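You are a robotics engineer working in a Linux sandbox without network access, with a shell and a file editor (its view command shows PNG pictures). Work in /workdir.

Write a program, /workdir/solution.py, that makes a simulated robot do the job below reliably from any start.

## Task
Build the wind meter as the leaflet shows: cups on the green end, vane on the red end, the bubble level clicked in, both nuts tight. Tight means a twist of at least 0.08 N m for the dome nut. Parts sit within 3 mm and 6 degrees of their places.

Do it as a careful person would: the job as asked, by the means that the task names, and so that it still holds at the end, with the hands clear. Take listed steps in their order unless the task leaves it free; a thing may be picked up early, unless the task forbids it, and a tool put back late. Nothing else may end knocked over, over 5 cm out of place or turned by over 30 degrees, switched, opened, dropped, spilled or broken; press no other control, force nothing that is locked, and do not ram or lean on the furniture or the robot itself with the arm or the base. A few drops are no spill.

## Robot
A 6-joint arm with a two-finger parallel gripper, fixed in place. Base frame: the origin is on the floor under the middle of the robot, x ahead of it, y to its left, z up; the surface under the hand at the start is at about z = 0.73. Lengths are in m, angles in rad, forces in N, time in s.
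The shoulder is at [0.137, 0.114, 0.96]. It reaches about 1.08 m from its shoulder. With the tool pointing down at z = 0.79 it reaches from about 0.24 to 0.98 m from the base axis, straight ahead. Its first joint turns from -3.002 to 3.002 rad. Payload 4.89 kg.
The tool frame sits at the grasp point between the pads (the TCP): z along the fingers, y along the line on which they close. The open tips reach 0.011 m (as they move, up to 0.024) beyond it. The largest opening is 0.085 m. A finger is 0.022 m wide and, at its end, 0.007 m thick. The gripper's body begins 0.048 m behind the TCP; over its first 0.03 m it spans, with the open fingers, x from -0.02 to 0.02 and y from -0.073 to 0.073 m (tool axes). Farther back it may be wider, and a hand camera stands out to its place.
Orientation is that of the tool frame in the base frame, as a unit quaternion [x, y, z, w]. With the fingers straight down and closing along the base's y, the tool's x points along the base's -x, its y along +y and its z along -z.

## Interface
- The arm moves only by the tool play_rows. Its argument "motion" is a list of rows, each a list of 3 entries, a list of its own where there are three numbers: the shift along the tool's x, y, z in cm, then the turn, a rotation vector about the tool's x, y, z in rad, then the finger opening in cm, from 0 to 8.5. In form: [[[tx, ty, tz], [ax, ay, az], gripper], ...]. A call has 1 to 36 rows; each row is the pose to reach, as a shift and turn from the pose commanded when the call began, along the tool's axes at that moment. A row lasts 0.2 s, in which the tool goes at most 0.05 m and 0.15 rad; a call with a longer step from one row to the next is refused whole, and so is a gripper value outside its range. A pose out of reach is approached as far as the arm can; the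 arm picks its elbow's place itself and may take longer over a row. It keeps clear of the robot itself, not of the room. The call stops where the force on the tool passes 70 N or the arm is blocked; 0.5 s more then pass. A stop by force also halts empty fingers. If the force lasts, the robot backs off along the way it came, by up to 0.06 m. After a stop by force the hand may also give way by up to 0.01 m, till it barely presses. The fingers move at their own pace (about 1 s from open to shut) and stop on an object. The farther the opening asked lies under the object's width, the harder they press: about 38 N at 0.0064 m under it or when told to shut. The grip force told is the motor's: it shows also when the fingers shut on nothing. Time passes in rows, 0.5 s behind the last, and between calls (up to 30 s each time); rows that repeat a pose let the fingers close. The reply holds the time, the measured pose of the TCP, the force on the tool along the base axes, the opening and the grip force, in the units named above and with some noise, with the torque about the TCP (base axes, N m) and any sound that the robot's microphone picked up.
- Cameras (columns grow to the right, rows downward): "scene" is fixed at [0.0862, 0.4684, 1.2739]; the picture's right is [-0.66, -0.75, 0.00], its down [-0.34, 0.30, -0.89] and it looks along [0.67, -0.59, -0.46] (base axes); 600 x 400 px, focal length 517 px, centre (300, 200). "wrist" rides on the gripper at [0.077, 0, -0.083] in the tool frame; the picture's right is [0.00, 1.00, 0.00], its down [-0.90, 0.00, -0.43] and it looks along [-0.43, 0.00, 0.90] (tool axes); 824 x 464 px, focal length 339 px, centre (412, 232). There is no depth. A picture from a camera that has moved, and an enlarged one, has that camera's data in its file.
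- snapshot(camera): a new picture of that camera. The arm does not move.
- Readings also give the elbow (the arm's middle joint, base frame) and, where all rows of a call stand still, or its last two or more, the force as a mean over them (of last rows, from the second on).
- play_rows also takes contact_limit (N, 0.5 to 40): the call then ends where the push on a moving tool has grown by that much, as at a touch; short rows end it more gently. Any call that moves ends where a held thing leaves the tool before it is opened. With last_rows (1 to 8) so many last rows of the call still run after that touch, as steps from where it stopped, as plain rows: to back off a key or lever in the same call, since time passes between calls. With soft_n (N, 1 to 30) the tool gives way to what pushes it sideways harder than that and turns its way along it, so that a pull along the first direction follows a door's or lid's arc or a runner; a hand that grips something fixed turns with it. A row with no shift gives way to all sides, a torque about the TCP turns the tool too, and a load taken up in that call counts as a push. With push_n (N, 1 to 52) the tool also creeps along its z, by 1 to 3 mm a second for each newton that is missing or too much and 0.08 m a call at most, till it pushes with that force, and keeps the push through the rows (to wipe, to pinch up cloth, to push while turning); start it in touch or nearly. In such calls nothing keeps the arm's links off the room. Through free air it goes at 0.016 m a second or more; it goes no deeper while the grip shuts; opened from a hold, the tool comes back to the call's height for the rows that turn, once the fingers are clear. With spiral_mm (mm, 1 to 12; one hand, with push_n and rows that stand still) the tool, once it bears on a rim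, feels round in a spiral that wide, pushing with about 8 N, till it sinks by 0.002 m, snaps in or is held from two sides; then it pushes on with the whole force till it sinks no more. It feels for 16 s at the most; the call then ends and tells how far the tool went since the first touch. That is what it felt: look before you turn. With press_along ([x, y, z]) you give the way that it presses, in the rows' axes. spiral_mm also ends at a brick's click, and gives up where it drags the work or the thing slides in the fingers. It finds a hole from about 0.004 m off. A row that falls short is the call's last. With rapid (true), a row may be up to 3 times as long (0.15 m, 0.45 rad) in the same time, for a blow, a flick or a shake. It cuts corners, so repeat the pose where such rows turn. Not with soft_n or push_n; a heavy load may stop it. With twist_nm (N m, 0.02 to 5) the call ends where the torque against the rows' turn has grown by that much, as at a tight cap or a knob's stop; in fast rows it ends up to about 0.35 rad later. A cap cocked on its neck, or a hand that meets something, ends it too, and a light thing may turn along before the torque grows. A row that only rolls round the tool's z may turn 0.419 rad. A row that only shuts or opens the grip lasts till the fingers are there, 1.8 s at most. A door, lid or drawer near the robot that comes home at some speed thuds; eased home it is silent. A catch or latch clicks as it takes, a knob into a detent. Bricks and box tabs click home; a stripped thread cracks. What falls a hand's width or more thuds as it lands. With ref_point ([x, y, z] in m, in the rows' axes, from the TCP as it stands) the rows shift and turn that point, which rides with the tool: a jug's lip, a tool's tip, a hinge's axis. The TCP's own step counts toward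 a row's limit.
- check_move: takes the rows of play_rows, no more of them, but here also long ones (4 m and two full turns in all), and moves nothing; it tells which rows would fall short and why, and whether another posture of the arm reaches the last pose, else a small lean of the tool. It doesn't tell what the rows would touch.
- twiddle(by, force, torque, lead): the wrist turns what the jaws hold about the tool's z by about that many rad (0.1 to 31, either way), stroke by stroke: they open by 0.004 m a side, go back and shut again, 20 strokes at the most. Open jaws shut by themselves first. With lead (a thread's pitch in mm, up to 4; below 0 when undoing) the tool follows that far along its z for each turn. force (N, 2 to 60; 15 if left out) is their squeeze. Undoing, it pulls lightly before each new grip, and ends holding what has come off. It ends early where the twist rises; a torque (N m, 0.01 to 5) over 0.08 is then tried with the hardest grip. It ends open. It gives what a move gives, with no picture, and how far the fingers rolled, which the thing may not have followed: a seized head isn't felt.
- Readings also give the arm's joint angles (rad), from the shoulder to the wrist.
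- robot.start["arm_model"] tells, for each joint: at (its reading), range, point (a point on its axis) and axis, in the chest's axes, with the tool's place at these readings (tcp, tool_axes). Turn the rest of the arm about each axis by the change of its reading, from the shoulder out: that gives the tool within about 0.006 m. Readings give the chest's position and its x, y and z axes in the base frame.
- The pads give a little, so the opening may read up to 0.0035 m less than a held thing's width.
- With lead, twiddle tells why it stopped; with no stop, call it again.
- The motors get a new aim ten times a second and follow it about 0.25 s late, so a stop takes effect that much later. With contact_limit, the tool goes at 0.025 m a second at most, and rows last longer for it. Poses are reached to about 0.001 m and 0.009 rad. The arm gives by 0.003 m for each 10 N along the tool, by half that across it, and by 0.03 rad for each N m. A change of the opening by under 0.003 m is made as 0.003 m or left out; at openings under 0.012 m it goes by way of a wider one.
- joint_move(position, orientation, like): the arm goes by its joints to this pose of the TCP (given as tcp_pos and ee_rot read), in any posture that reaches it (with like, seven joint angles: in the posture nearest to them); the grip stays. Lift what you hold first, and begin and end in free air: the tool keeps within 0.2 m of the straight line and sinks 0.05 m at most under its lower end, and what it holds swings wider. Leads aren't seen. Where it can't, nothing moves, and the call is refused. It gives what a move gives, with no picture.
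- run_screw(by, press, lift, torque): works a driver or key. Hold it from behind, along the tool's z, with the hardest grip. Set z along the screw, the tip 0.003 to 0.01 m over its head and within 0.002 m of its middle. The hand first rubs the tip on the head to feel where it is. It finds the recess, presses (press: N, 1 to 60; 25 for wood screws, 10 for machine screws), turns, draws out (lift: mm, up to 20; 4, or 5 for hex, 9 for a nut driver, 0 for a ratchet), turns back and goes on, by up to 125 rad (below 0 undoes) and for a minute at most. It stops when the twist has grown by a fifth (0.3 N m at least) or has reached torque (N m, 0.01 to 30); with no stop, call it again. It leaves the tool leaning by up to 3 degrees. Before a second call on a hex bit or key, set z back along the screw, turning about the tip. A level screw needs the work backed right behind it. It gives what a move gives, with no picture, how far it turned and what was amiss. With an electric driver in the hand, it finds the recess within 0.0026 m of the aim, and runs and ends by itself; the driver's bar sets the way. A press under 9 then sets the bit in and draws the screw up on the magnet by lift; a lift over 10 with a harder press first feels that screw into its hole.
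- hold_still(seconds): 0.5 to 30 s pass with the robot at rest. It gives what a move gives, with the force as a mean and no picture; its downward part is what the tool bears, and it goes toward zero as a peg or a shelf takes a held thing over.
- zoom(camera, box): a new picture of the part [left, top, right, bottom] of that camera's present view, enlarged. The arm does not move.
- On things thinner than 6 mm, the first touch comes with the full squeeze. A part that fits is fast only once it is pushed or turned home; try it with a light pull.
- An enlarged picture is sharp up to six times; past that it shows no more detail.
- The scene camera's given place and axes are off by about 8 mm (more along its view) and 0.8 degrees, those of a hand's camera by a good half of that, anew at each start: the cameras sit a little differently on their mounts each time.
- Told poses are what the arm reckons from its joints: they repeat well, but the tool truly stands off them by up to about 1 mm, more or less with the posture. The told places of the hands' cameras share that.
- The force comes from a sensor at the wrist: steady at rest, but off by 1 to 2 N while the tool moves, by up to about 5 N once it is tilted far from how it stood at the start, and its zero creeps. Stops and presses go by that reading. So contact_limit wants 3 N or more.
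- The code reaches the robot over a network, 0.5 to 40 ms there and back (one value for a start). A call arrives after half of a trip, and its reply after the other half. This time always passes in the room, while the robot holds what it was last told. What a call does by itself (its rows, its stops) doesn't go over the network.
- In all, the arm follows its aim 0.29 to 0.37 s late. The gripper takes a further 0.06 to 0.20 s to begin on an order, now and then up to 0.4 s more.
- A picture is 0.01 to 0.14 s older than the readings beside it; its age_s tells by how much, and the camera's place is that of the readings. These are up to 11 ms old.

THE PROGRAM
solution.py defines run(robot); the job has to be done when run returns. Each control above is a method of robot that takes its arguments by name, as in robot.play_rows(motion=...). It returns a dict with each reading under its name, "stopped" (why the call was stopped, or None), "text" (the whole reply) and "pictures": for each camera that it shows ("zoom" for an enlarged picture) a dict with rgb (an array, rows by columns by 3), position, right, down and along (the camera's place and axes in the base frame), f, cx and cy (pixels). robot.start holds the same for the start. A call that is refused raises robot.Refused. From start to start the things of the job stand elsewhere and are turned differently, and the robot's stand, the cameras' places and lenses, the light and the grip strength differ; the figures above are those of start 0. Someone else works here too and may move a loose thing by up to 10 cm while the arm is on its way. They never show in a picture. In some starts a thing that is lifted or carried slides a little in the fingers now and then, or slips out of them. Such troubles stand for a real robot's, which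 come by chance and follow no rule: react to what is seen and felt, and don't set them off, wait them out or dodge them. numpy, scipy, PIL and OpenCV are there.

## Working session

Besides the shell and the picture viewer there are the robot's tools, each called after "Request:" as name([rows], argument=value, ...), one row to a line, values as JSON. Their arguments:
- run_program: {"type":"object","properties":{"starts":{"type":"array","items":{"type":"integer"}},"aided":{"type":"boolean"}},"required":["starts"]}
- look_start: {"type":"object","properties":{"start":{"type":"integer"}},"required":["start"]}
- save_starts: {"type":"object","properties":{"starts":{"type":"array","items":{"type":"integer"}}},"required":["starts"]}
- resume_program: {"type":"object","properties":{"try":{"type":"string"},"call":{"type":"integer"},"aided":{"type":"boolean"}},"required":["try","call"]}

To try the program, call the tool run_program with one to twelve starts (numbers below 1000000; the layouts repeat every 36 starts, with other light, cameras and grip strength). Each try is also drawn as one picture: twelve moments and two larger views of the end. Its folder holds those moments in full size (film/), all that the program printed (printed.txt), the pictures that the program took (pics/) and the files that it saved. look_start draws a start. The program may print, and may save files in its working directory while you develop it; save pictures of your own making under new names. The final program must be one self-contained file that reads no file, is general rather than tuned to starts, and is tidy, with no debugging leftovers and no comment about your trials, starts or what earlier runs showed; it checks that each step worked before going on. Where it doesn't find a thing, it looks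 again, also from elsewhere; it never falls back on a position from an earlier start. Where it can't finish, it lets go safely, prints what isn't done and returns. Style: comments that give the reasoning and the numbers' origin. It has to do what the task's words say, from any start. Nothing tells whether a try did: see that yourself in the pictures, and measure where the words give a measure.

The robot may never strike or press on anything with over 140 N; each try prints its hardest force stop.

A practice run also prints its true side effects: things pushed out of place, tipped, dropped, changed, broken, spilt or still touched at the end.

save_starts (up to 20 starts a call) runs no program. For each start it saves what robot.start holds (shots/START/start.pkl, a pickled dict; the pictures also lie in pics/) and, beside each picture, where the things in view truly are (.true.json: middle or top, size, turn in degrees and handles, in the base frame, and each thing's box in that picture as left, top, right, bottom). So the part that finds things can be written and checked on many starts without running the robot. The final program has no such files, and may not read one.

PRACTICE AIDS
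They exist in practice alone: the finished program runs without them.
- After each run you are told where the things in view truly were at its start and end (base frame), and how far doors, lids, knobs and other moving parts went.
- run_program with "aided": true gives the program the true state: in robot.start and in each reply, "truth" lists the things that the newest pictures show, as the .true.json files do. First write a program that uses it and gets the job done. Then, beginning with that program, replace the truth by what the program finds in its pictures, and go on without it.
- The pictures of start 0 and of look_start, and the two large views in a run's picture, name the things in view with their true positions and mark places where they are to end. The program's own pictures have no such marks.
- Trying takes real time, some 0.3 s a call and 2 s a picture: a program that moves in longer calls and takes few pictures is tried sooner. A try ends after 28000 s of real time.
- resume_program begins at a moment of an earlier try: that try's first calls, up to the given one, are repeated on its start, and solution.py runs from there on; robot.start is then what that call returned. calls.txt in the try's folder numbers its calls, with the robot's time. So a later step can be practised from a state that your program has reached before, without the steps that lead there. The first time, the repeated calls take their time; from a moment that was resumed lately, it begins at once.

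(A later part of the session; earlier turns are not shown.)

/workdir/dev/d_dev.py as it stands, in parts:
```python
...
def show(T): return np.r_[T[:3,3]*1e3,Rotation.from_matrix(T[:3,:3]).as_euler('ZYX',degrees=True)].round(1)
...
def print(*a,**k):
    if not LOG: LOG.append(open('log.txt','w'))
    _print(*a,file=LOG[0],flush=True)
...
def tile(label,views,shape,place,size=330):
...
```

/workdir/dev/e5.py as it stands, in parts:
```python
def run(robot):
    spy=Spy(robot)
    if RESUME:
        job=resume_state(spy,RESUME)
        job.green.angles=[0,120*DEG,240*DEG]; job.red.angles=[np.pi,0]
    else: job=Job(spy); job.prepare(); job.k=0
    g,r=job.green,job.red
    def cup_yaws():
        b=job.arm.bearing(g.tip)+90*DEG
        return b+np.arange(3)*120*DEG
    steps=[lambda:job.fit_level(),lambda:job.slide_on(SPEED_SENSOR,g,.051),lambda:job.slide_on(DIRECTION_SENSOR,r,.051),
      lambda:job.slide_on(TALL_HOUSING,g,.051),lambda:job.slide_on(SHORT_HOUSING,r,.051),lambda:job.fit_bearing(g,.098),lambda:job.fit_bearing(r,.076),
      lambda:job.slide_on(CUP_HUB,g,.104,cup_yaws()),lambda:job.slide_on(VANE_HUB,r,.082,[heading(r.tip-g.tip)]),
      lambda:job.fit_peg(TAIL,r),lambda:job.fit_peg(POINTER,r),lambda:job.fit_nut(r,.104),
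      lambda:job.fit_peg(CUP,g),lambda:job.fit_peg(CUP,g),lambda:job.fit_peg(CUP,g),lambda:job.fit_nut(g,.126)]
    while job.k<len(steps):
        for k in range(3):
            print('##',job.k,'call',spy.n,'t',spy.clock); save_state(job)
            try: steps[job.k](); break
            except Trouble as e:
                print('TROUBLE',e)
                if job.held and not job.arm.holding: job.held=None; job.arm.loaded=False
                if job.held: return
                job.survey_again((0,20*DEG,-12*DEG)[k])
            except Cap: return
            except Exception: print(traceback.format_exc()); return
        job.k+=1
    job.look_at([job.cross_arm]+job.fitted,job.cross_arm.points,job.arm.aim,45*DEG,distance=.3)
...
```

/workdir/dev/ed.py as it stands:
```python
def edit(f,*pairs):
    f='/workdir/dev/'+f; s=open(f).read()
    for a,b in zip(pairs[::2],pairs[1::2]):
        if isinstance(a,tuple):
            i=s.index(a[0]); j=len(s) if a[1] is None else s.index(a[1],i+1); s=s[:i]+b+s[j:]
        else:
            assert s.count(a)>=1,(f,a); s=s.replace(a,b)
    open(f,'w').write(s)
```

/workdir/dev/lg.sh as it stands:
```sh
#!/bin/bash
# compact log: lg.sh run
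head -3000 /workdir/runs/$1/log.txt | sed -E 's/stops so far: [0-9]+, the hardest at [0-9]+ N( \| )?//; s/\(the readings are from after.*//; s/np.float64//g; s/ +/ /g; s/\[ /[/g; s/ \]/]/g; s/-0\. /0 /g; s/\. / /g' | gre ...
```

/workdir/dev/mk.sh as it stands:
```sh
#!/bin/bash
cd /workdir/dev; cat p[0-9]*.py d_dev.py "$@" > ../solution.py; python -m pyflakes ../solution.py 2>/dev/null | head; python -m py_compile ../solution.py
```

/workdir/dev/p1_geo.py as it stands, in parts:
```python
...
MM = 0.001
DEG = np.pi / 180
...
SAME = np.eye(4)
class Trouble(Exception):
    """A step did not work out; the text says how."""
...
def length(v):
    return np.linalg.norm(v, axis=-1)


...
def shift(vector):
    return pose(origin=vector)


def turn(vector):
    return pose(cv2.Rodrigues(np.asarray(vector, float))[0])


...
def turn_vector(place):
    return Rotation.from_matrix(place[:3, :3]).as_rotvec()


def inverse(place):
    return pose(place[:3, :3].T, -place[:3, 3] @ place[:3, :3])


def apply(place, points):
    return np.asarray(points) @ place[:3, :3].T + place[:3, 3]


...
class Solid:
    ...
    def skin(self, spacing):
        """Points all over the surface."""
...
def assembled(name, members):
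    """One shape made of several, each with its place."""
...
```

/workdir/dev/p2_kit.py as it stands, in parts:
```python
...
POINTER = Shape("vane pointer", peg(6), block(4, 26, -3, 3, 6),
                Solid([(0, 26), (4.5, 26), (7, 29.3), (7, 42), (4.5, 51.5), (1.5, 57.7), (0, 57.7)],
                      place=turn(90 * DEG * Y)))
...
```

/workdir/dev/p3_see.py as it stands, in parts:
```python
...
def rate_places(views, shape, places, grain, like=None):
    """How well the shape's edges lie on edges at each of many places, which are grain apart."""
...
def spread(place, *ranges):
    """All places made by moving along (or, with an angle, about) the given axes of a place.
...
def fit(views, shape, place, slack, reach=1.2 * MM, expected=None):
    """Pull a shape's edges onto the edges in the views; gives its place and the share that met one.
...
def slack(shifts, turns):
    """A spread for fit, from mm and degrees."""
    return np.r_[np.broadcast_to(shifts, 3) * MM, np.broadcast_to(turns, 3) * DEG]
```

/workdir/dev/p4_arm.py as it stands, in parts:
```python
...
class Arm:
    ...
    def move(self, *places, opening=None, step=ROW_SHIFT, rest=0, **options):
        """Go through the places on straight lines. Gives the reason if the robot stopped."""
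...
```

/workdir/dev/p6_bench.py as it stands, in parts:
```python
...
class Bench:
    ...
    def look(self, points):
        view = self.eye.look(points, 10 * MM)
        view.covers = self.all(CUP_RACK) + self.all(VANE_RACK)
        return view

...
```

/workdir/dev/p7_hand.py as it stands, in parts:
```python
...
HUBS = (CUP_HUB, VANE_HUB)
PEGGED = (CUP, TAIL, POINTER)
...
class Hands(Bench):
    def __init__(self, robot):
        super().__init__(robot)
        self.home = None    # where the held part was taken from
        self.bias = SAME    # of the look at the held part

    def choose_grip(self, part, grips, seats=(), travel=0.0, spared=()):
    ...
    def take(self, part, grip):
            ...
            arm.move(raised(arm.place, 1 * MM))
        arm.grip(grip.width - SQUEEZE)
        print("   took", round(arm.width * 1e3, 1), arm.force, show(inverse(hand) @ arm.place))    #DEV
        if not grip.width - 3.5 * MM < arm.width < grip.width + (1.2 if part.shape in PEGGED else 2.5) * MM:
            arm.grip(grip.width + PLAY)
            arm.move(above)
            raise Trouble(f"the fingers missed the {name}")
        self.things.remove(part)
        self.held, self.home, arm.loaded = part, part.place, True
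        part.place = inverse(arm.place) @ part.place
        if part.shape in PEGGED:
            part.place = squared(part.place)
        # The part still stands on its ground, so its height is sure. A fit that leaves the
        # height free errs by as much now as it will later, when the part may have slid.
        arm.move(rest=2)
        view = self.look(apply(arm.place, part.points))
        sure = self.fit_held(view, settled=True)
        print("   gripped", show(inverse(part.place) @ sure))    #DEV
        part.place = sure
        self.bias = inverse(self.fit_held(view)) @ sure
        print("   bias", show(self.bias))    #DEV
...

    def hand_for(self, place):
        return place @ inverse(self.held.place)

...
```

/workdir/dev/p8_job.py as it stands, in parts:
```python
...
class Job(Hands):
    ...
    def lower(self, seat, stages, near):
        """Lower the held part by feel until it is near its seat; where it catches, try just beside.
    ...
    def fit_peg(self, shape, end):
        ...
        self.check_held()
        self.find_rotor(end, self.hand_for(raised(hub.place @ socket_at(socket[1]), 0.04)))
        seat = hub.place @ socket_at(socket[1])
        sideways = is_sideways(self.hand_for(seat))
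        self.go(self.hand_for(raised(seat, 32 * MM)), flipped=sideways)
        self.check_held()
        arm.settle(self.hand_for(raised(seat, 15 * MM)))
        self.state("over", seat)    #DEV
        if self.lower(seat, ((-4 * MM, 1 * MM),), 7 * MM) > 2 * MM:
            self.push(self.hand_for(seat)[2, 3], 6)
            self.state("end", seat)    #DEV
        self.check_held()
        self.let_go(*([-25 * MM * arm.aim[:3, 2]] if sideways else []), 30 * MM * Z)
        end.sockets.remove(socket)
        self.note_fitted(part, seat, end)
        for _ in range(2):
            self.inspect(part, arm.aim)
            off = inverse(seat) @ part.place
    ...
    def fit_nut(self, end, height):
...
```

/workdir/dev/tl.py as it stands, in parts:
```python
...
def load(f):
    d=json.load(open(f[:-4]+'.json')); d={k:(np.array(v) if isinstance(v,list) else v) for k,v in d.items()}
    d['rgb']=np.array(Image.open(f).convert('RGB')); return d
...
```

```bash
cd /workdir/dev; cat p5_find.py; sed -n 82,92p p8_job.py
```

```text
# ----------------------------------------------------------------------------------------
# Finding things: colours propose places, edges confirm them
# ----------------------------------------------------------------------------------------

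# Pictures are scaled until the mat reads MAT_COLOUR, which takes out light and colour cast.
# A colour is then the logarithm of red/green, blue/green and green, each with its spread.
MAT_COLOUR = np.array([100, 145, 115])
COLOURS = {
    "white": ((-0.07, -0.11, 5.35), (0.12, 0.12, 0.28)),
    "cream": ((-0.05, -0.17, 5.3), (0.12, 0.09, 0.35)),
    "pale": ((-0.06, -0.13, 5.0), (0.14, 0.14, 0.7)),
    "neutral": ((-0.06, -0.1, 4.8), (0.16, 0.16, 2.0)),
    "grey": ((-0.10, -0.05, 5.03), (0.1, 0.1, 0.22)),
    "slate": ((-0.09, -0.04, 4.4), (0.12, 0.12, 0.4)),
    "black": ((-0.07, -0.05, 3.9), (0.25, 0.25, 0.55)),
    "green": ((-0.62, -0.47, 4.97), (0.45, 0.19, 0.5)),
    "red": ((0.65, -0.12, 4.5), (0.45, 0.2, 0.6)),
    "gold": ((0.12, -1.0, 4.6), (0.22, 0.4, 0.6)),
    "lime": ((-0.14, -0.75, 5.38), (0.15, 0.4, 0.3)),
}


def patch(x_from, x_to, y_half, y_middle=0):
    x, y = np.meshgrid(np.arange(x_from, x_to + 0.1), np.arange(-y_half, y_half + 0.1) + y_middle)
    return np.c_[x.ravel(), y.ravel()]


def ring(inner, outer, x=0, y=0):
    points = patch(-outer, outer, outer)
    return points[(length(points) >= inner) & (length(points) <= outer)] + (x, y)


def border(x_from, x_to, y_half):
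    """A band 3 to 9 mm outside a rectangle."""
    points = patch(x_from - 9, x_to + 9, y_half + 9)
    return points[(points[:, 0] < x_from - 3) | (points[:, 0] > x_to + 3) | (np.abs(points[:, 1]) > y_half + 3)]


def disc_marks(colour, height, radius, inner=4):
    return [(1, colour, height, ring(inner, radius - 1)), (-0.6, colour, height, ring(radius + 3, radius + 8))]


def rack_marks(depth, half):
    return [(0.5, "cream", 23, patch(-11, 11, half - 2)), (0.5, "cream", 5, patch(20, depth - 2, half - 2)),
            (-1, "cream", 5, border(-21, depth, half))]


def cup_marks(bowl, height):
    """A cup from above, with its bowl covering the given spots."""
    inside = np.r_[bowl, patch(-59, -18, 2)]
    around = patch(-70, 30, 32)
    gap = cKDTree(inside).query(around)[0]
    return [(0.5, "black", height, bowl), (0.5, "black", height, patch(-59, -22, 2)),
            (-0.8, "black", height, around[(gap > 5) & (gap < 10)])]


# How each thing looks from above: (weight, colour, height over the mat, spots), in mm.
MARKS = {
    CROSS_ARM: [(0.5, "white", 50, patch(-92, 92, 11)), (-0.4, "white", 50, np.r_[patch(-92, 92, 3, 22), patch(-92, 92, 3, -22)]),
                (0.3, "slate", 13, ring(30, 47)), (0.1, "green", 50, ring(5, 17, -115)),
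                (0.1, "red", 50, ring(5, 17, 115)), (0.1, "red", 50, patch(48, 75, 1))],
    CUP_RACK: rack_marks(70, 78),
    VANE_RACK: rack_marks(78, 55),
    LEAFLET: [(1, "white", -5, patch(1, 9, 205)), (-1, "white", -5, patch(-12, -4, 205)),
              (-0.3, "white", -5, np.r_[patch(0, 8, 8, 226), patch(0, 8, 8, -226)])],
    LEVEL: disc_marks("lime", 12, 10),
    SPEED_SENSOR: disc_marks("green", 8, 13),
    DIRECTION_SENSOR: disc_marks("red", 8, 13),
    TALL_HOUSING: [(1, "white", 50, ring(5, 13)), (-0.4, "white", 50, ring(22, 26)), (-0.3, "white", 47, ring(0, 2))],
    SHORT_HOUSING: [(1, "white", 28, ring(5, 13)), (-0.4, "white", 28, ring(22, 26)), (-0.3, "white", 25, ring(0, 2))],
    BEARING: [(0.5, "neutral", 17, ring(0, 9)), (0.5, "pale", 4, ring(8, 13)), (-0.8, "neutral", 4, ring(19, 24))],
    CUP_HUB: disc_marks("black", 16, 21),
    VANE_HUB: disc_marks("grey", 16, 21),
    NUT: disc_marks("gold", 9, 12, inner=0),
    POINTER: [(0.5, "red", 28, patch(-3, 24, 2)), (0.5, "gold", 28, patch(28, 50, 4))],
    TAIL: [(0.5, "red", 28, patch(-3, 36, 2)), (0.5, "red", 34, patch(40, 96, 1)),
           (-0.5, "red", 28, np.r_[patch(-3, 30, 2, 11), patch(-3, 30, 2, -11), patch(-16, -10, 6)])],
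}
DISC = ring(0, 18)
CUP_MARKS = [cup_marks(DISC, 13), cup_marks(DISC[DISC[:, 1] < 2], 22), cup_marks(DISC[DISC[:, 1] > -2], 16)]


def greenish(rgb):
    red, green, blue = np.moveaxis(cv2.GaussianBlur(rgb, (0, 0), 1) + 4.0, -1, 0)
    return (green > 1.08 * red) & (green > 1.04 * blue) & (green > 45)


def find_mat(views):
    """The mat's place, with x pointing away from the robot, or None."""
    points = []
    for view in views:
        mask = cv2.morphologyEx(greenish(view.rgb).astype(np.uint8), cv2.MORPH_OPEN, np.ones((5, 5)))
        _, labels, sizes, _ = cv2.connectedComponentsWithStats(mask)
        if len(sizes) > 1 and sizes[1:, 4].max() > 3000:
            largest = labels == 1 + sizes[1:, 4].argmax()
            points.append(view.on_plane(np.argwhere(largest)[::7, ::-1], MAT_TOP)[:, :2])
    if not points:
        return None
    middle, sides, angle = cv2.minAreaRect(np.concatenate(points).astype(np.float32))
    forward = level_way(angle * DEG + (np.pi / 2 if sides[0] > sides[1] else 0))
    return shift([*middle, MAT_TOP]) @ turn(heading(forward * np.sign(forward[:2] @ middle)) * Z)


class Plan:
    """Views laid onto level planes round a place, as maps of where each colour lies."""

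    CELL = 2 * MM

    def __init__(self, views, place, half, mat_colour, covering=()):
        self.views, self.place, self.maps = views, place, {}
        x, y = np.meshgrid(*(np.arange(-h, h, self.CELL) for h in half))
        self.cells = np.stack([x, y, 0 * x], -1)
        self.features, self.free = [], []
        for view in views:
            logs = np.log(view.rgb * (MAT_COLOUR / mat_colour) + 10).astype(np.float32)
            self.features.append(np.stack([logs[..., 0] - logs[..., 1], logs[..., 2] - logs[..., 1],
                                           np.maximum(logs[..., 1], COLOURS["black"][0][2])], -1))
            pixels = np.stack(np.meshgrid(*(np.linspace(5, n - 6, n // 8) for n in view.size)), -1)
            free = cv2.erode(view.shows(view.on_plane(pixels, MAT_TOP)).astype(np.float32), np.ones((3, 3)))
            covered = np.zeros(view.size[::-1], np.uint8)
            for thing in covering:
                for pixel in np.clip(view.project(thing.points), -99, 9999).astype(int):
                    cv2.circle(covered, pixel, 3, 1, -1)
            self.free.append(cv2.resize(free, view.size) * (1 - covered))

    def map(self, colour, height):
        if (colour, height) not in self.maps:
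            points = apply(self.place, self.cells + height * MM * Z)
            middle, width = np.array(COLOURS[colour], np.float32)
            total, weights = 0.0, 1e-3
            for view, features, free in zip(self.views, self.features, self.free):
                pixels = view.project(points).astype(np.float32)
                likeness = 1 / (1 + length((features - middle) / width) ** 4)
                # Views from straight above count most: they hide least and smear least.
                weight = cv2.remap(free, pixels, None, cv2.INTER_LINEAR) * unit(view.eye - points)[..., 2] ** 6
                total += weight * cv2.remap(cv2.blur(likeness, (3, 3)), pixels, None, cv2.INTER_LINEAR)
                weights += weight
            self.maps[colour, height] = (total / weights).astype(np.float32)
        return self.maps[colour, height]

    def search(self, marks, count, yaws=(0.0,), apart=20 * MM):
        """The places where the marks fit best, each with a score of up to about 1."""
        heat = np.zeros((len(yaws),) + self.cells.shape[:2], np.float32)
        for layer, yaw in zip(heat, yaws):
            for weight, colour, height, spots in marks:
                cells = np.round(spots @ turn(yaw * Z)[:2, :2].T * MM / self.CELL).astype(int)
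                half = np.abs(cells).max(0)
                kernel = np.zeros(2 * half[::-1] + 1, np.float32)
                np.add.at(kernel, tuple((cells + half).T[::-1]), weight / len(cells))
                layer += cv2.filter2D(self.map(colour, height), -1, kernel, borderType=cv2.BORDER_CONSTANT)
        best, found = heat.max(0), []
        for _ in range(count):
            cell = np.unravel_index(best.argmax(), best.shape)
            yaw = yaws[heat[:, cell[0], cell[1]].argmax()]
            found.append((best[cell], self.place @ shift(self.cells[cell]) @ turn(yaw * Z)))
            best[length(self.cells - self.cells[cell]) < apart] = -1
        return found


def locate(views, shape, place, reach, turns=0.0, rise=0.1):
    """Find an upright thing within reach and turns of a place, and within rise mm of its height."""
    grain = max(min(reach / 5, (shape.high - shape.low)[:2].max() / 16), 0.5 * MM)
    places = spread(place, (shift, X, reach, grain), (shift, Y, reach, grain),
                    (turn, Z, turns, min(2 * grain / shape.size, 6 * DEG)))
    place = places[rate_places(views, shape, places, grain).argmax()]
    return fit(views, shape, place, slack([3, 3, rise], [0.01, 0.01, 3 if turns else 0.01]), max(1.2 * MM, grain))


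class Thing:
    def __init__(self, shape, place):
        self.shape, self.place = shape, place

    @property
    def points(self):
        return apply(self.place, self.shape.skin)

    @property
    def middle(self):
        return apply(self.place, self.shape.middle)

    def overlaps(self, other):
        """Whether a good part of it lies over or under another thing that is not its rack."""
        if self.shape in (CUP, TAIL, POINTER) and other.shape in (CUP_RACK, VANE_RACK):
            return False
        points = other.points
        gaps = cKDTree(points[points[:, 2] < MAT_TOP + 0.1, :2]).query(self.points[:, :2])[0]
        return np.mean(gaps < 3 * MM) > 0.6


def lying_cup(roll):
    """A cup that lies on its bowl and its peg, over the middle of its bowl."""
    place = turn(roll * X)
    for _ in range(3):
        heights = apply(place, CUP.skin)[:, 2]
        peg_end, bowl_end = heights[CUP.skin[:, 0] < 5 * MM].min(), heights[CUP.skin[:, 0] > 30 * MM].min()
        place = turn((bowl_end - peg_end) / BOWL[0] * Y) @ place
    return shift([*-apply(place, BOWL)[:2], -apply(place, CUP.skin)[:, 2].min()]) @ place


ALL_ROUND = np.arange(0, 360, 5) * DEG
STEM_HEIGHT = 26.5 * MM     # of a part that stands in its rack
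ORIGIN_HEIGHT = {BEARING: 11 * MM, TAIL: STEM_HEIGHT, POINTER: STEM_HEIGHT, LEAFLET: TABLE_TOP - MAT_TOP}
CUP_ATTITUDES = [lying_cup(roll * DEG) for roll in range(0, 360, 20)] + [shift(STEM_HEIGHT * Z - BOWL)]


def locate_cup(views, spot, reach, turns, rise=0.0):
    """Find a cup whose bowl is near a level spot and whose stem runs along the spot's x."""
    grain = reach / 4
    spots = spread(spot, (shift, X, reach, grain), (shift, Y, reach, grain), (shift, Z, rise, grain),
                   (turn, Z, turns, grain / BOWL[0]))
    best = []
    for attitude in CUP_ATTITUDES:
        rates = rate_places(views, CUP, spots @ attitude, grain)
        best.append((rates.max(), spots[rates.argmax()] @ attitude))
    best.sort(key=lambda entry: -entry[0])
    return max((fit(views, CUP, place, slack(3, [12, 6, 6]), 2 * grain) for _, place in best[:3]), key=lambda f: f[1])


def proposals(plan, shape, count, known):
    """Things of one shape that the plan may show where nothing known stands, each with a score."""
    is_round = shape.size < 0.08 and shape is not POINTER
    if shape is CUP:
        found = sorted((f for marks in CUP_MARKS for f in plan.search(marks, count + 3, ALL_ROUND)), key=lambda f: -f[0])
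        found = [f for k, f in enumerate(found) if all(length(f[1][:3, 3] - g[1][:3, 3]) > 15 * MM for g in found[:k])]
    elif shape is LEAFLET:
        found = plan.search(MARKS[shape], 1, np.arange(-8, 8.1) * DEG)
    else:
        found = plan.search(MARKS[shape], count + (10 if is_round else 2), (0.0,) if is_round else ALL_ROUND)
    turns = {CUP_HUB: 60 * DEG, VANE_HUB: np.pi}.get(shape, 0.0 if is_round else 4 * DEG)
    result = []
    for score, place in found:
        thing = Thing(shape, place @ (CUP_ATTITUDES[4] if shape is CUP else shift(ORIGIN_HEIGHT.get(shape, 0) * Z)))
        if score < max(0.15, 0.4 * found[0][0]) or any(thing.overlaps(other) for other in known):
            continue
        # The two views that look most nearly down on it each have their own say.
        views = sorted((v for v in plan.views if v.shows(thing.middle)), key=lambda v: unit(thing.middle - v.eye)[2])[:2]
        if shape is LEAFLET:
            fits = [(thing.place, 1.0)]
        elif shape is CUP:
            fits = [locate_cup([view], place, 6 * MM, 8 * DEG) for view in views[:1]]
        else:
            fits = [locate([view], shape, thing.place, 6 * MM, turns) for view in views]
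        if fits:
            result.append((min(1, score + 0.2) * np.mean([met for _, met in fits]), Thing(shape, fits[0][0])))
    return result


def take_stock(plan, shapes, known):
    """Find the listed things, as far as the plan shows them. The surest claims to a place win."""
    claims = [claim for shape in dict.fromkeys(shapes) for claim in proposals(plan, shape, shapes.count(shape), known)]
    wanted, found = list(shapes), []
    for score, thing in sorted(claims, key=lambda claim: -claim[0]):
        thing.score = score
        if score > 0.28 and thing.shape in wanted and not any(thing.overlaps(o) or o.overlaps(thing) for o in found):
            wanted.remove(thing.shape)
            found.append(thing)
    take_stock.claims = claims
    return found


def calibrate(sightings, noise):
    """The camera's correction that makes the lines of sight to fixed points meet.

    sightings holds, for each point, pairs of a view and where that view alone sees the point.
    """
    def misses(values):
        correction = shift(values[:3]) @ turn(values[3:6])
        result = [values[:3] / (5 * MM, 5 * MM, 12 * MM), values[3:6] / 0.01]     # as far as a mount may be off
        for point, seen in zip(values[6:].reshape(-1, 3), sightings):
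            result.append([(point[2] - seen[0][1][2]) / MM])
            result += [np.cross(unit(apply(inverse(view.camera), found)),
                                apply(inverse(view.told @ correction), point)) / noise for view, found in seen]
        return np.concatenate(result)

    guess = np.concatenate([np.zeros(6)] + [seen[0][1] for seen in sightings])
    values = least_squares(misses, guess, x_scale=MM).x
    values = least_squares(misses, values, x_scale=MM, loss="soft_l1", f_scale=2).x
    return shift(values[:3]) @ turn(values[3:6]), noise * np.sqrt(np.mean(misses(values)[6:] ** 2))
            wanted.remove(thing.shape)
        plan = self.plan_of(views, [self.cross_arm] + self.fitted)
        self.things = kept + take_stock(plan, wanted, [t for t in kept if t.shape is not BEARING_STAND])
        print("   again", len(self.loose), "of", len(wanted), [(t.shape.name[:9], round(t.score, 2)) for t in self.loose if t.score < 0.45])    #DEV

    def move_assembly(self, change):
        for thing in [self.cross_arm] + self.fitted:
            thing.place = change @ thing.place
        for end in (self.green, self.red):
            end.tip = apply(change, end.tip)
```

Request:
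resume_program(try="017_start0", call=360)

```text
start 0: the program ran to its end; ended at 712 s after 71 calls; force stops 0; side effects: none; picture: runs/018_start0/film.png
truly, at the start (base frame, m): cross arm on its foot middle [0.768, -0.125, 0.806], turned -90.0 degrees; speed sensor middle [0.67, 0.191, 0.742], turned 94.0 degrees; tall housing middle [0.61, 0.115, 0.763], turned 170.0 degrees; ball bearing middle [0.653, 0.055, 0.752], turned -90.0 degrees; cup hub middle [0.861, -0.017, 0.749], turned 176.0 degrees; wind cup middle [0.839, 0.267, 0.744], turned 168.0 degrees; wind cup middle [0.8, 0.126, 0.764], turned 90.0 degrees; wind cup middle [0.738, 0.126, 0.764], turned 90.0 degrees; direction sensor middle [0.911, -0.152, 0.742], turned 79.0 degrees; short housing middle [0.603, -0.113, 0.752], turned -30.0 degrees; ball bearing middle [0.653, -0.305, 0.752], turned -90.0 degrees; vane hub middle [0.672, -0.397, 0.749], turned -54.0 degrees; vane tail middle [0.756, -0.39, 0.783], turned -90.0 degrees; vane pointer middle [0.831, -0.367, 0.761], turned -90.0 degrees; dome nut middle [0.598, 0.217, 0.747], turned 125.0 degrees; dome nut middle [0.579, -0.266, 0.747], turned 99.0 degrees
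truly, at the end (base frame, m): cross arm on its foot middle [0.767, -0.124, 0.806], turned -88.0 degrees; tall housing middle [0.764, -0.009, 0.815], turned 158.0 degrees; cup hub middle [0.764, -0.009, 0.854], turned -161.0 degrees; wind cup middle [0.839, 0.267, 0.744], turned 167.0 degrees; wind cup middle [0.8, 0.127, 0.764], turned 90.0 degrees; wind cup middle [0.738, 0.127, 0.764], turned 90.0 degrees; short housing middle [0.77, -0.238, 0.804], turned -29.0 degrees; vane hub middle [0.771, -0.239, 0.832], turned -85.0 degrees; vane tail middle [0.764, -0.169, 0.84], turned 97.0 degrees; vane pointer middle [0.831, -0.366, 0.761], turned -90.0 degrees; dome nut middle [0.598, 0.218, 0.747], turned 125.0 degrees; dome nut middle [0.579, -0.266, 0.747], turned 99.0 degrees; bubble level middle [0.767, -0.124, 0.796], turned 111.0 degrees; vane holder middle [0.793, -0.367, 0.75], turned -90.0 degrees; blue plug middle [0.824, -0.6, 0.736], turned 0.0 degrees; right bearing peg middle [0.653, -0.304, 0.745], turned -90.0 degrees
```

```bash
cd /workdir/dev; ./lg.sh 018_start0; ls ../runs/018_start0
```

```text
resumed ((0.00029999999999998545), '/workdir/runs/017_start0/state_360.pkl')
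## 9 call 360 t 0
 seen vane tail 0.66 [755 -339.6 764.1 -89.9 -0.3 -0.] moved [-0.6 0.1 -0.4 0 -0.3 -0.]
 grip 2.9 [16 0 21.9 180 0 180.] 12
 took 6.1 [0.54 -0.55 -0.48] [-0.1 -0.1 0 0 0.3 0.1]
 gripped [0.4 -0.3 0 -0.2 1 0.2]
 bias [0.6 0 -0.9 0 -0.6 -0.1]
 in hand [1.2 0 -1.9 0.1 -1.2 0.] 6.1
 rotor 0.66 [769.4 -238.3 820.2 -89.1 0.5 -0.1] moved [-1.3 0.3 0.9 0.3 0.5 -0.1]
 in hand [0.3 0.9 -1.1 0.1 0.2 0.1] 6.1
 over [0.1 0.1 15 0 0 0.2] [0.5 0.18 -0.9]
 [382 play_rows] stopped in row 10: CONTACT
 lowered [0.2 -0.1 9.5 0 0 0.2] [1.23 0.13 -0.73]
 [385 play_rows] stopped in row 6: CONTACT
 lowered [-0.5 -0.9 9.2 0 0 0.2] [0.49 -0.78 -0.41]
 [388 play_rows] stopped in row 6: CONTACT
 lowered [-0.5 0.4 9.3 0 0 0.2] [0.41 -0.07 0.4]
 [391 play_rows] stopped in row 7: CONTACT
 lowered [0.8 0 8.5 0 0 0.3] [0.9 0.87 -0.31]
 [394 play_rows] stopped in row 5: CONTACT
 lowered [-0.6 -0.2 9.5 0 0 0.2] [1.19 -0.13 -0.52]
 [397 play_rows] stopped in row 7: CONTACT
 lowered [1 -1.4 8.5 0 0 0.2] [0.23 -0.49 -0.45]
 [400 play_rows] stopped in row 4: CONTACT
 lowered [-0.9 0.6 9.5 0 0 0.2] [0.42 -0.17 -0.49]
 [403 play_rows] stopped in row 6: CONTACT
 lowered [0.9 0.2 8.6 0 0 0.2] [0.58 -0.01 -0.47]
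 [406 play_rows] stopped in row 6: CONTACT
 lowered [-0.9 -1.1 9.3 0 0 0.2] [0.74 -0.32 -0.76]
 push 9.3 [-0.79 0.49 4.31] [0.24 0.24] 0.0061
 push 9.0 [-1.11 0.79 7.87] [0.64 0.24] 0.0061
 end [-0.9 -1.4 9.4 0 -0.4 -0.] [0.21 -0.29 -0.87]
 in hand [0.4 0.2 -0.8 -0.1 -1.2 0.2] 6.1
 seen vane tail 0.35 [768.9 -225.2 844.7 95.9 -1.3 0.4] moved [-0.2 0.3 6.4 5 -1.3 0.4]
TROUBLE the vane tail is not where it was
 again 6 of 6 []
## 9 call 431 t 711.7
Traceback (most recent call last):
 File "solution.py", line 1947, in run
 try: steps[job.k](); break
 ~~~~~~~~~~~~^^
 File "solution.py", line 1942, in <lambda>
 lambda:job.fit_peg(TAIL,r),lambda:job.fit_peg(POINTER,r),lambda:job.fit_nut(r,.104),
 ~~~~~~~~~~~^^^^^^^^
 File "solution.py", line 1802, in fit_peg
 part = min((t for t in self.loose if t.shape is shape), key=lambda t: t.place[2, 2])
ValueError: min() iterable argument is empty

calls.txt
film
film.png
log.txt
pics
printed.txt
solution.py
state_360.pkl
state_431.pkl
t001_0.jpg
t001_1.jpg
t002_0.jpg
t003_0.jpg
t004_0.jpg
t005_0.jpg
t005_1.jpg
t006_0.jpg
t007_0.jpg
t008_0.jpg
t008_1.jpg
```

View /workdir/runs/018_start0/film.png

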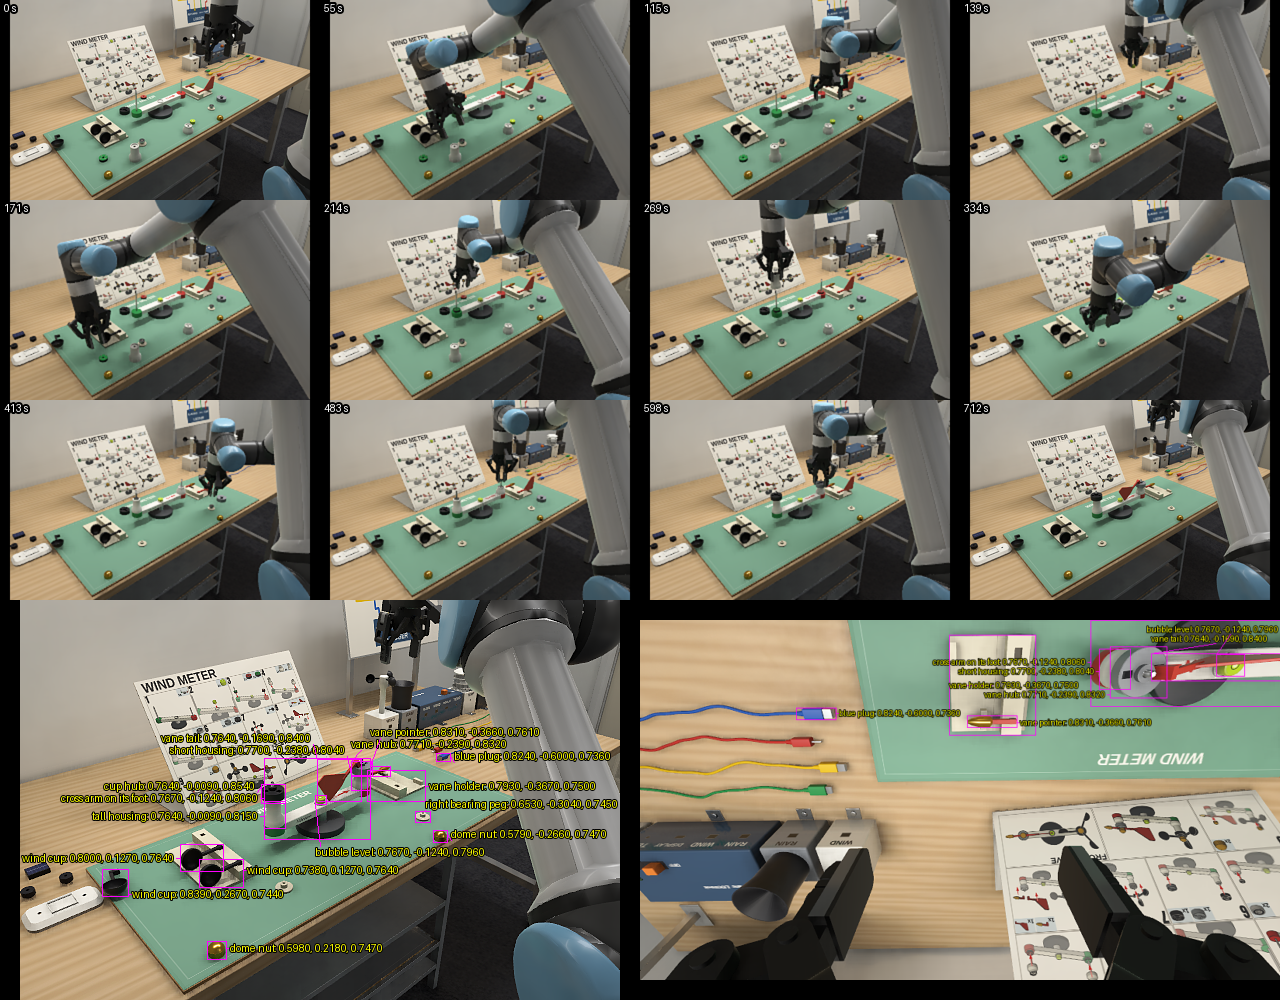

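```bash
cd /workdir/dev; cat mont.py; python mont.py /tmp/m.png 4 1.3 0 ../runs/018_start0/t00*.jpg; ls ../runs/018_start0/pics | tail -30
```

```text
import sys,glob
from PIL import Image
# usage: mont.py out cols scale crop files...
out,cols,sc,crop=sys.argv[1],int(sys.argv[2]),float(sys.argv[3]),int(sys.argv[4]); fs=sys.argv[5:]
ims=[]
from PIL import ImageDraw
for f in fs:
    im=Image.open(f).convert('RGB')
    if 'film' not in f and 'scene' not in f and im.size==(824,464): im=im.rotate(180)
    if crop: w,h=im.size; im=im.crop(((w-crop)//2,0,(w+crop)//2,h))
    im=im.resize((int(im.size[0]*sc),int(im.size[1]*sc)),Image.LANCZOS)
    ImageDraw.Draw(im).text((2,2),f.split('/')[-1][:-4],fill=(255,0,255))
    ims.append(im)
w=max(i.size[0] for i in ims);h=max(i.size[1] for i in ims)
W=Image.new('RGB',(w*cols,h*((len(ims)+cols-1)//cols)))
for i,im in enumerate(ims): W.paste(im,((i%cols)*w,(i//cols)*h))
W.save(out)
403_zoom.json
403_zoom.png
409_zoom.json
409_zoom.png
411_zoom.json
411_zoom.png
415_zoom.json
415_zoom.png
417_zoom.json
417_zoom.png
419_zoom.json
419_zoom.png
454_zoom.json
454_zoom.png
458_zoom.json
458_zoom.png
460_zoom.json
460_zoom.png
462_zoom.json
462_zoom.png
465_zoom.json
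465_zoom.png
467_zoom.json
467_zoom.png
469_zoom.json
469_zoom.png
471_zoom.json
471_zoom.png
473_zoom.json
473_zoom.png
```

View /tmp/m.png

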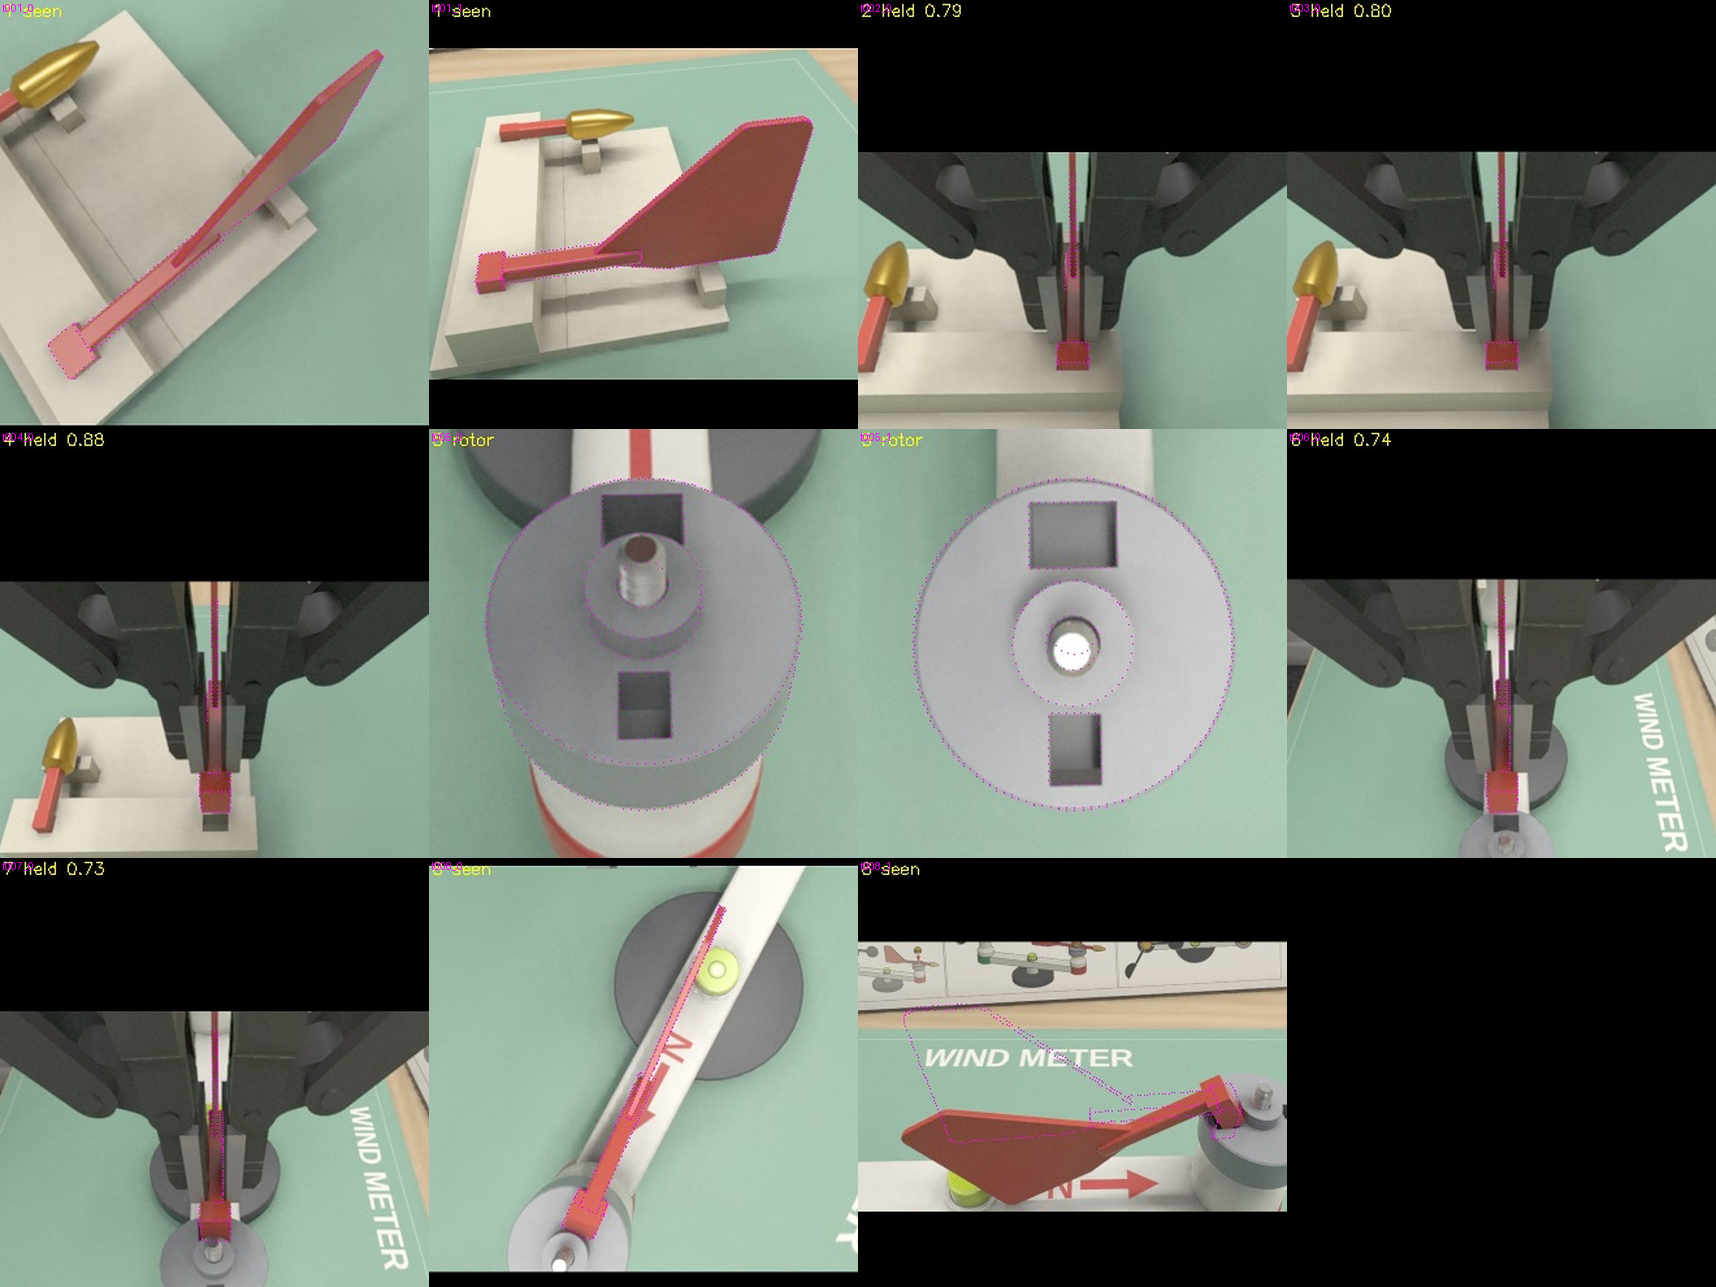

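```bash
cd /workdir/dev; ls ../runs/018_start0/pics | grep png | tr '\n' ' '; python mont.py /tmp/m2.png 2 1 0 ../runs/018_start0/pics/{409,411,419,454}_zoom.png
```

```text
401_zoom.png 403_zoom.png 409_zoom.png 411_zoom.png 415_zoom.png 417_zoom.png 419_zoom.png 454_zoom.png 458_zoom.png 460_zoom.png 462_zoom.png 465_zoom.png 467_zoom.png 469_zoom.png 471_zoom.png 473_zoom.png 
```

```bash
cd /workdir/dev; cat tl.py | head -40; cat > t14.py <<'E'
import json,sys,numpy as np,cv2
run=sys.argv[1]; out=[]
for n in sys.argv[2:]:
    j=json.load(open(f'/workdir/runs/{run}/pics/{n}_zoom.json')); im=cv2.imread(f'/workdir/runs/{run}/pics/{n}_zoom.png')
    print(n,{k:j[k] for k in j if k in('f','cx','cy')})
    k=2000/j['f']; M=np.array([[k,0,200-k*j['cx']],[0,k,150-k*j['cy']]])
    w=cv2.warpAffine(im,M,(400,700),flags=cv2.INTER_CUBIC)
    for y in range(0,700,50): cv2.line(w,(0,y),(400,y),(255,255,0),1) if 0 else cv2.line(w,(0,y),(20,y),(255,255,0),1)
    out.append(w[::-1,::-1])
cv2.imwrite('/tmp/m2.png',np.hstack(out))
E
python t14.py 018_start0 409 411 419 454
```

```text
import glob,json,pickle,time,sys,os
from PIL import Image
for f in sorted(glob.glob("/workdir/dev/p[1-8]*.py")): exec(compile(open(f).read(),f,'exec'))
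np.set_printoptions(precision=4, suppress=True, linewidth=200)
def load(f):
    d=json.load(open(f[:-4]+'.json')); d={k:(np.array(v) if isinstance(v,list) else v) for k,v in d.items()}
    d['rgb']=np.array(Image.open(f).convert('RGB')); return d
COR0=shift(np.array([-2.9213,-0.7908,-0.7435])*MM)@turn(np.array([-13.6588,3.9999,10.2507])*MM)
def zooms(run): return sorted(glob.glob(f'/workdir/runs/{run}/pics/*zoom.png'))
def draw(v,items,crop=True,size=400,gamma=.7):
    im=(255*(v.rgb/255.)**gamma).astype(np.uint8).copy(); allp=[]
    for sh,T in items:
        uv=v.project(apply(T,v.outline(sh,T,900)[0])); allp.append(uv)
    uv=np.concatenate(allp)
    if len(uv)==0: return np.zeros((size,size,3),np.uint8)
    lo,hi=uv.min(0),uv.max(0); c=(lo+hi)/2; h=(hi-lo).max()/2*1.12+5; k=size/2/h
    M=np.array([[-k,0,size/2+k*c[0]],[0,-k,size/2+k*c[1]]]); im=cv2.warpAffine(im,M,(size,size),flags=cv2.INTER_CUBIC)
    for p in uv@M[:,:2].T+M[:,2]:
        x,y=np.round(p).astype(int)
        if 0<=x<size-1 and 0<=y<size-1: im[y:y+1+(size>380),x:x+1+(size>380)]=(255,0,255)
    return im
def sheet(rows,f='/workdir/pics/m.png'):
    R=[np.hstack([np.pad(i,((0,max(j.shape[0] for j in r)-i.shape[0]),(0,4),(0,0))) for i in r]) for r in rows]
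    Image.fromarray(np.vstack([np.pad(r,((0,4),(0,max(j.shape[1] for j in R)-r.shape[1]),(0,0))) for r in R])).save(f)
def grid(tiles,n,f='/workdir/pics/m.png'): sheet([tiles[i:i+n] for i in range(0,len(tiles),n)],f)
def show(T): return np.r_[T[:3,3]*1e3,Rotation.from_matrix(T[:3,:3]).as_euler('ZYX',degrees=True)].round(2)
def sharp(vs,sh,T,sig=.2*MM):
    s=[]
    for v in vs:
        P,W=v.outline(sh,T,700)
        if len(P)<8: continue
        px=v.pixel_size(T[:3,3]); _,_,off,st=v.steps_across(apply(T,P),W@T[:3,:3].T,8)
        s.append((st**2/(st**2+FAINT**2)*np.exp(-.5*(off/max(.8,sig/px))**2)).max(1).mean())
    return np.mean(s)
def tune(make,dims,sets,sl,steps=(.5,.25,.12)):
    dims=dict(dims); Ts=[T for vs,T in sets]
    def ev(d,refit):
        sh=make(**d); tot=0; out=[]
        for (vs,_),T in zip(sets,Ts):
            if refit: T,_=fit(vs,sh,T,sl,reach=.6*MM)
409 {'f': 389.3, 'cx': 403.4, 'cy': 197.5}
411 {'f': 395.2, 'cx': 403.8, 'cy': 193.5}
419 {'f': 395.1, 'cx': 404.4, 'cy': 193.6}
454 {'f': 400.1, 'cx': 401.4, 'cy': 190.1}
```

View /tmp/m2.png

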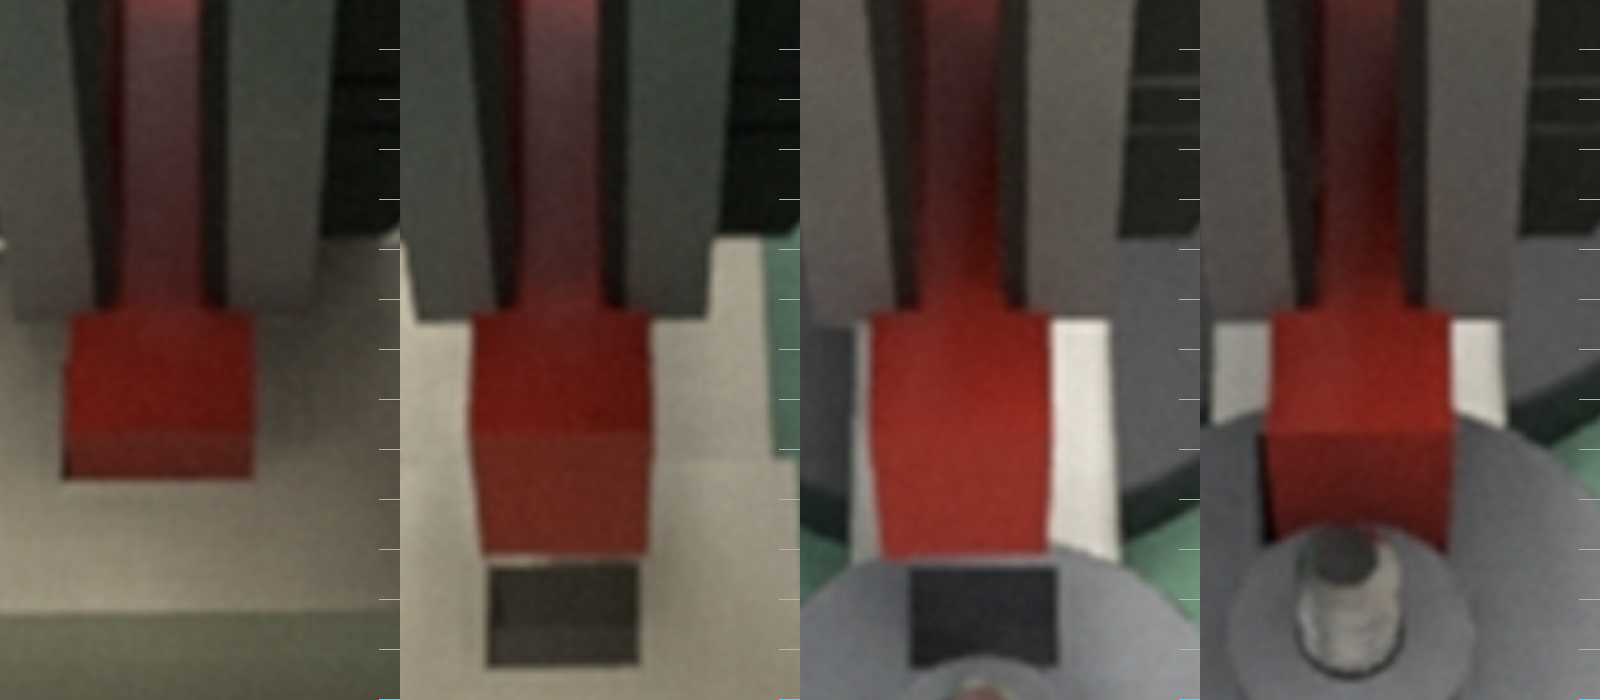

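```bash
cd /workdir/dev; cat > /tmp/e.py <<'E'
import sys; sys.path.insert(0,'/workdir/dev')
from ed import edit
edit('p7_hand.py',
("        # The part still stands on its ground, so its height is sure.","    def hand_for(self"),
'''        # The part still stands on its ground, so its height is sure and one look tells the rest.
        arm.move(rest=2)
        view = self.look_in_hand()
        print("   gripped", show(inverse(part.place) @ self.fit_held(view, True)))    #DEV
        part.place = self.fit_held(view, standing=True)
        self.bias = inverse(self.fit_held(view)) @ part.place
        print("   bias", show(self.bias))    #DEV
        arm.move(above, step=10 * MM)

    def look_in_hand(self):
        """A picture of the held part, or of its peg alone where that is on the camera's side."""
        part = self.held
        points = part.points
        if part.shape in PEGGED and part.place[0, 3] > 0:
            points = points[part.shape.skin[:, 0] < 5 * MM]
        return self.look(apply(self.arm.place, points))

    def fit_held(self, view, standing=False):
        """The held part's place in the tool frame.

        One picture tells little along its line of sight. So a part that still stands keeps its
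        height, and one that is carried is taken to have slid downward and turned between the pads.
        """
        part = self.held
        pivot = apply(part.place, -part.place[0, 3] / part.place[0, 0] * X) if part.shape in PEGGED else part.middle
        frame = shift(pivot) @ turn(np.cross(Z, self.down))
        shape, frame = assembled("held", [(part.shape, inverse(frame) @ part.place)]), view.hand @ frame
        if standing:
            places = spread(frame, (shift, X, 2 * MM, 0.4 * MM), (shift, Y, 1.2 * MM, 0.4 * MM))
            free = slack([1, 0.4, 0.03], [0.05, 0.3, 2 if part.shape in HUBS else 0.05])
        else:
            places = spread(frame, (shift, Z, 8 * MM, 0.4 * MM), (turn, Y, 16 * DEG, 2 * DEG))
            free = slack([0.03, 0.03, 2], [0.02, 2, 0.02])
        # Where the picture leaves a choice, the least change wins.
        change = length(apply_all(places, shape.high) - apply(frame, shape.high))
        best = places[np.argmax(rate_places([view], shape, places, 0.4 * MM) - 0.004 * change / MM)]
        found, met = fit([view], shape, best, free, 0.8 * MM)
        tile("held %.2f" % met, [view], shape, found)    #DEV
        return inverse(view.hand) @ found @ inverse(frame) @ view.hand @ part.place

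    def check_held(self):
        """See whether the part has moved between the fingers; the look is good to about 0.5 mm."""
        arm, part = self.arm, self.held
        if not arm.holding:
            raise Trouble(f"the {part.shape.name} is not in the hand")
        place = self.fit_held(self.look_in_hand()) @ self.bias
        change = inverse(part.place) @ place
        print("   in hand", show(change), round(arm.width * 1e3, 1))    #DEV
        if length(change[:3, 3]) > 0.8 * MM or length(turn_vector(change)) > 2.5 * DEG:
            part.place = place

''',
"        self.held, self.home, arm.loaded = part, part.place, True\n",
"        self.held, self.home, self.down, arm.loaded = part, part.place, -arm.place[2, :3], True\n",
"        self.bias = SAME    # of the look at the held part\n",
"        self.down = Z       # which way was down then, in the tool frame\n        self.bias = SAME    # of the look at the held part\n",
"        change = length(apply_all(places, shape.high) - apply(frame, shape.high))\n",
"        change = length(places[:, :3, 3] - frame[:3, 3]) + 10 * MM * length(places[:, :3, 0] - frame[:3, 0])\n",
)
edit('p8_job.py',
'''        if self.lower(seat, ((-4 * MM, 1 * MM),), 7 * MM) > 2 * MM:
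''','''        height = self.lower(seat, ((-4 * MM, 1 * MM),), 7 * MM)
        if height > 7 * MM:
            raise Trouble(f"the {shape.name} does not go into its socket")
        if height > 2 * MM:
''')
edit('e5.py',"lambda:job.fit_peg(POINTER,r),lambda:job.fit_nut(r,.104),","lambda:job.fit_peg(POINTER,r),lambda:None,",
"lambda:job.fit_nut(g,.126)]","]")
E
python /tmp/e.py; ./mk.sh e5.py
```

```text
(no output)
```

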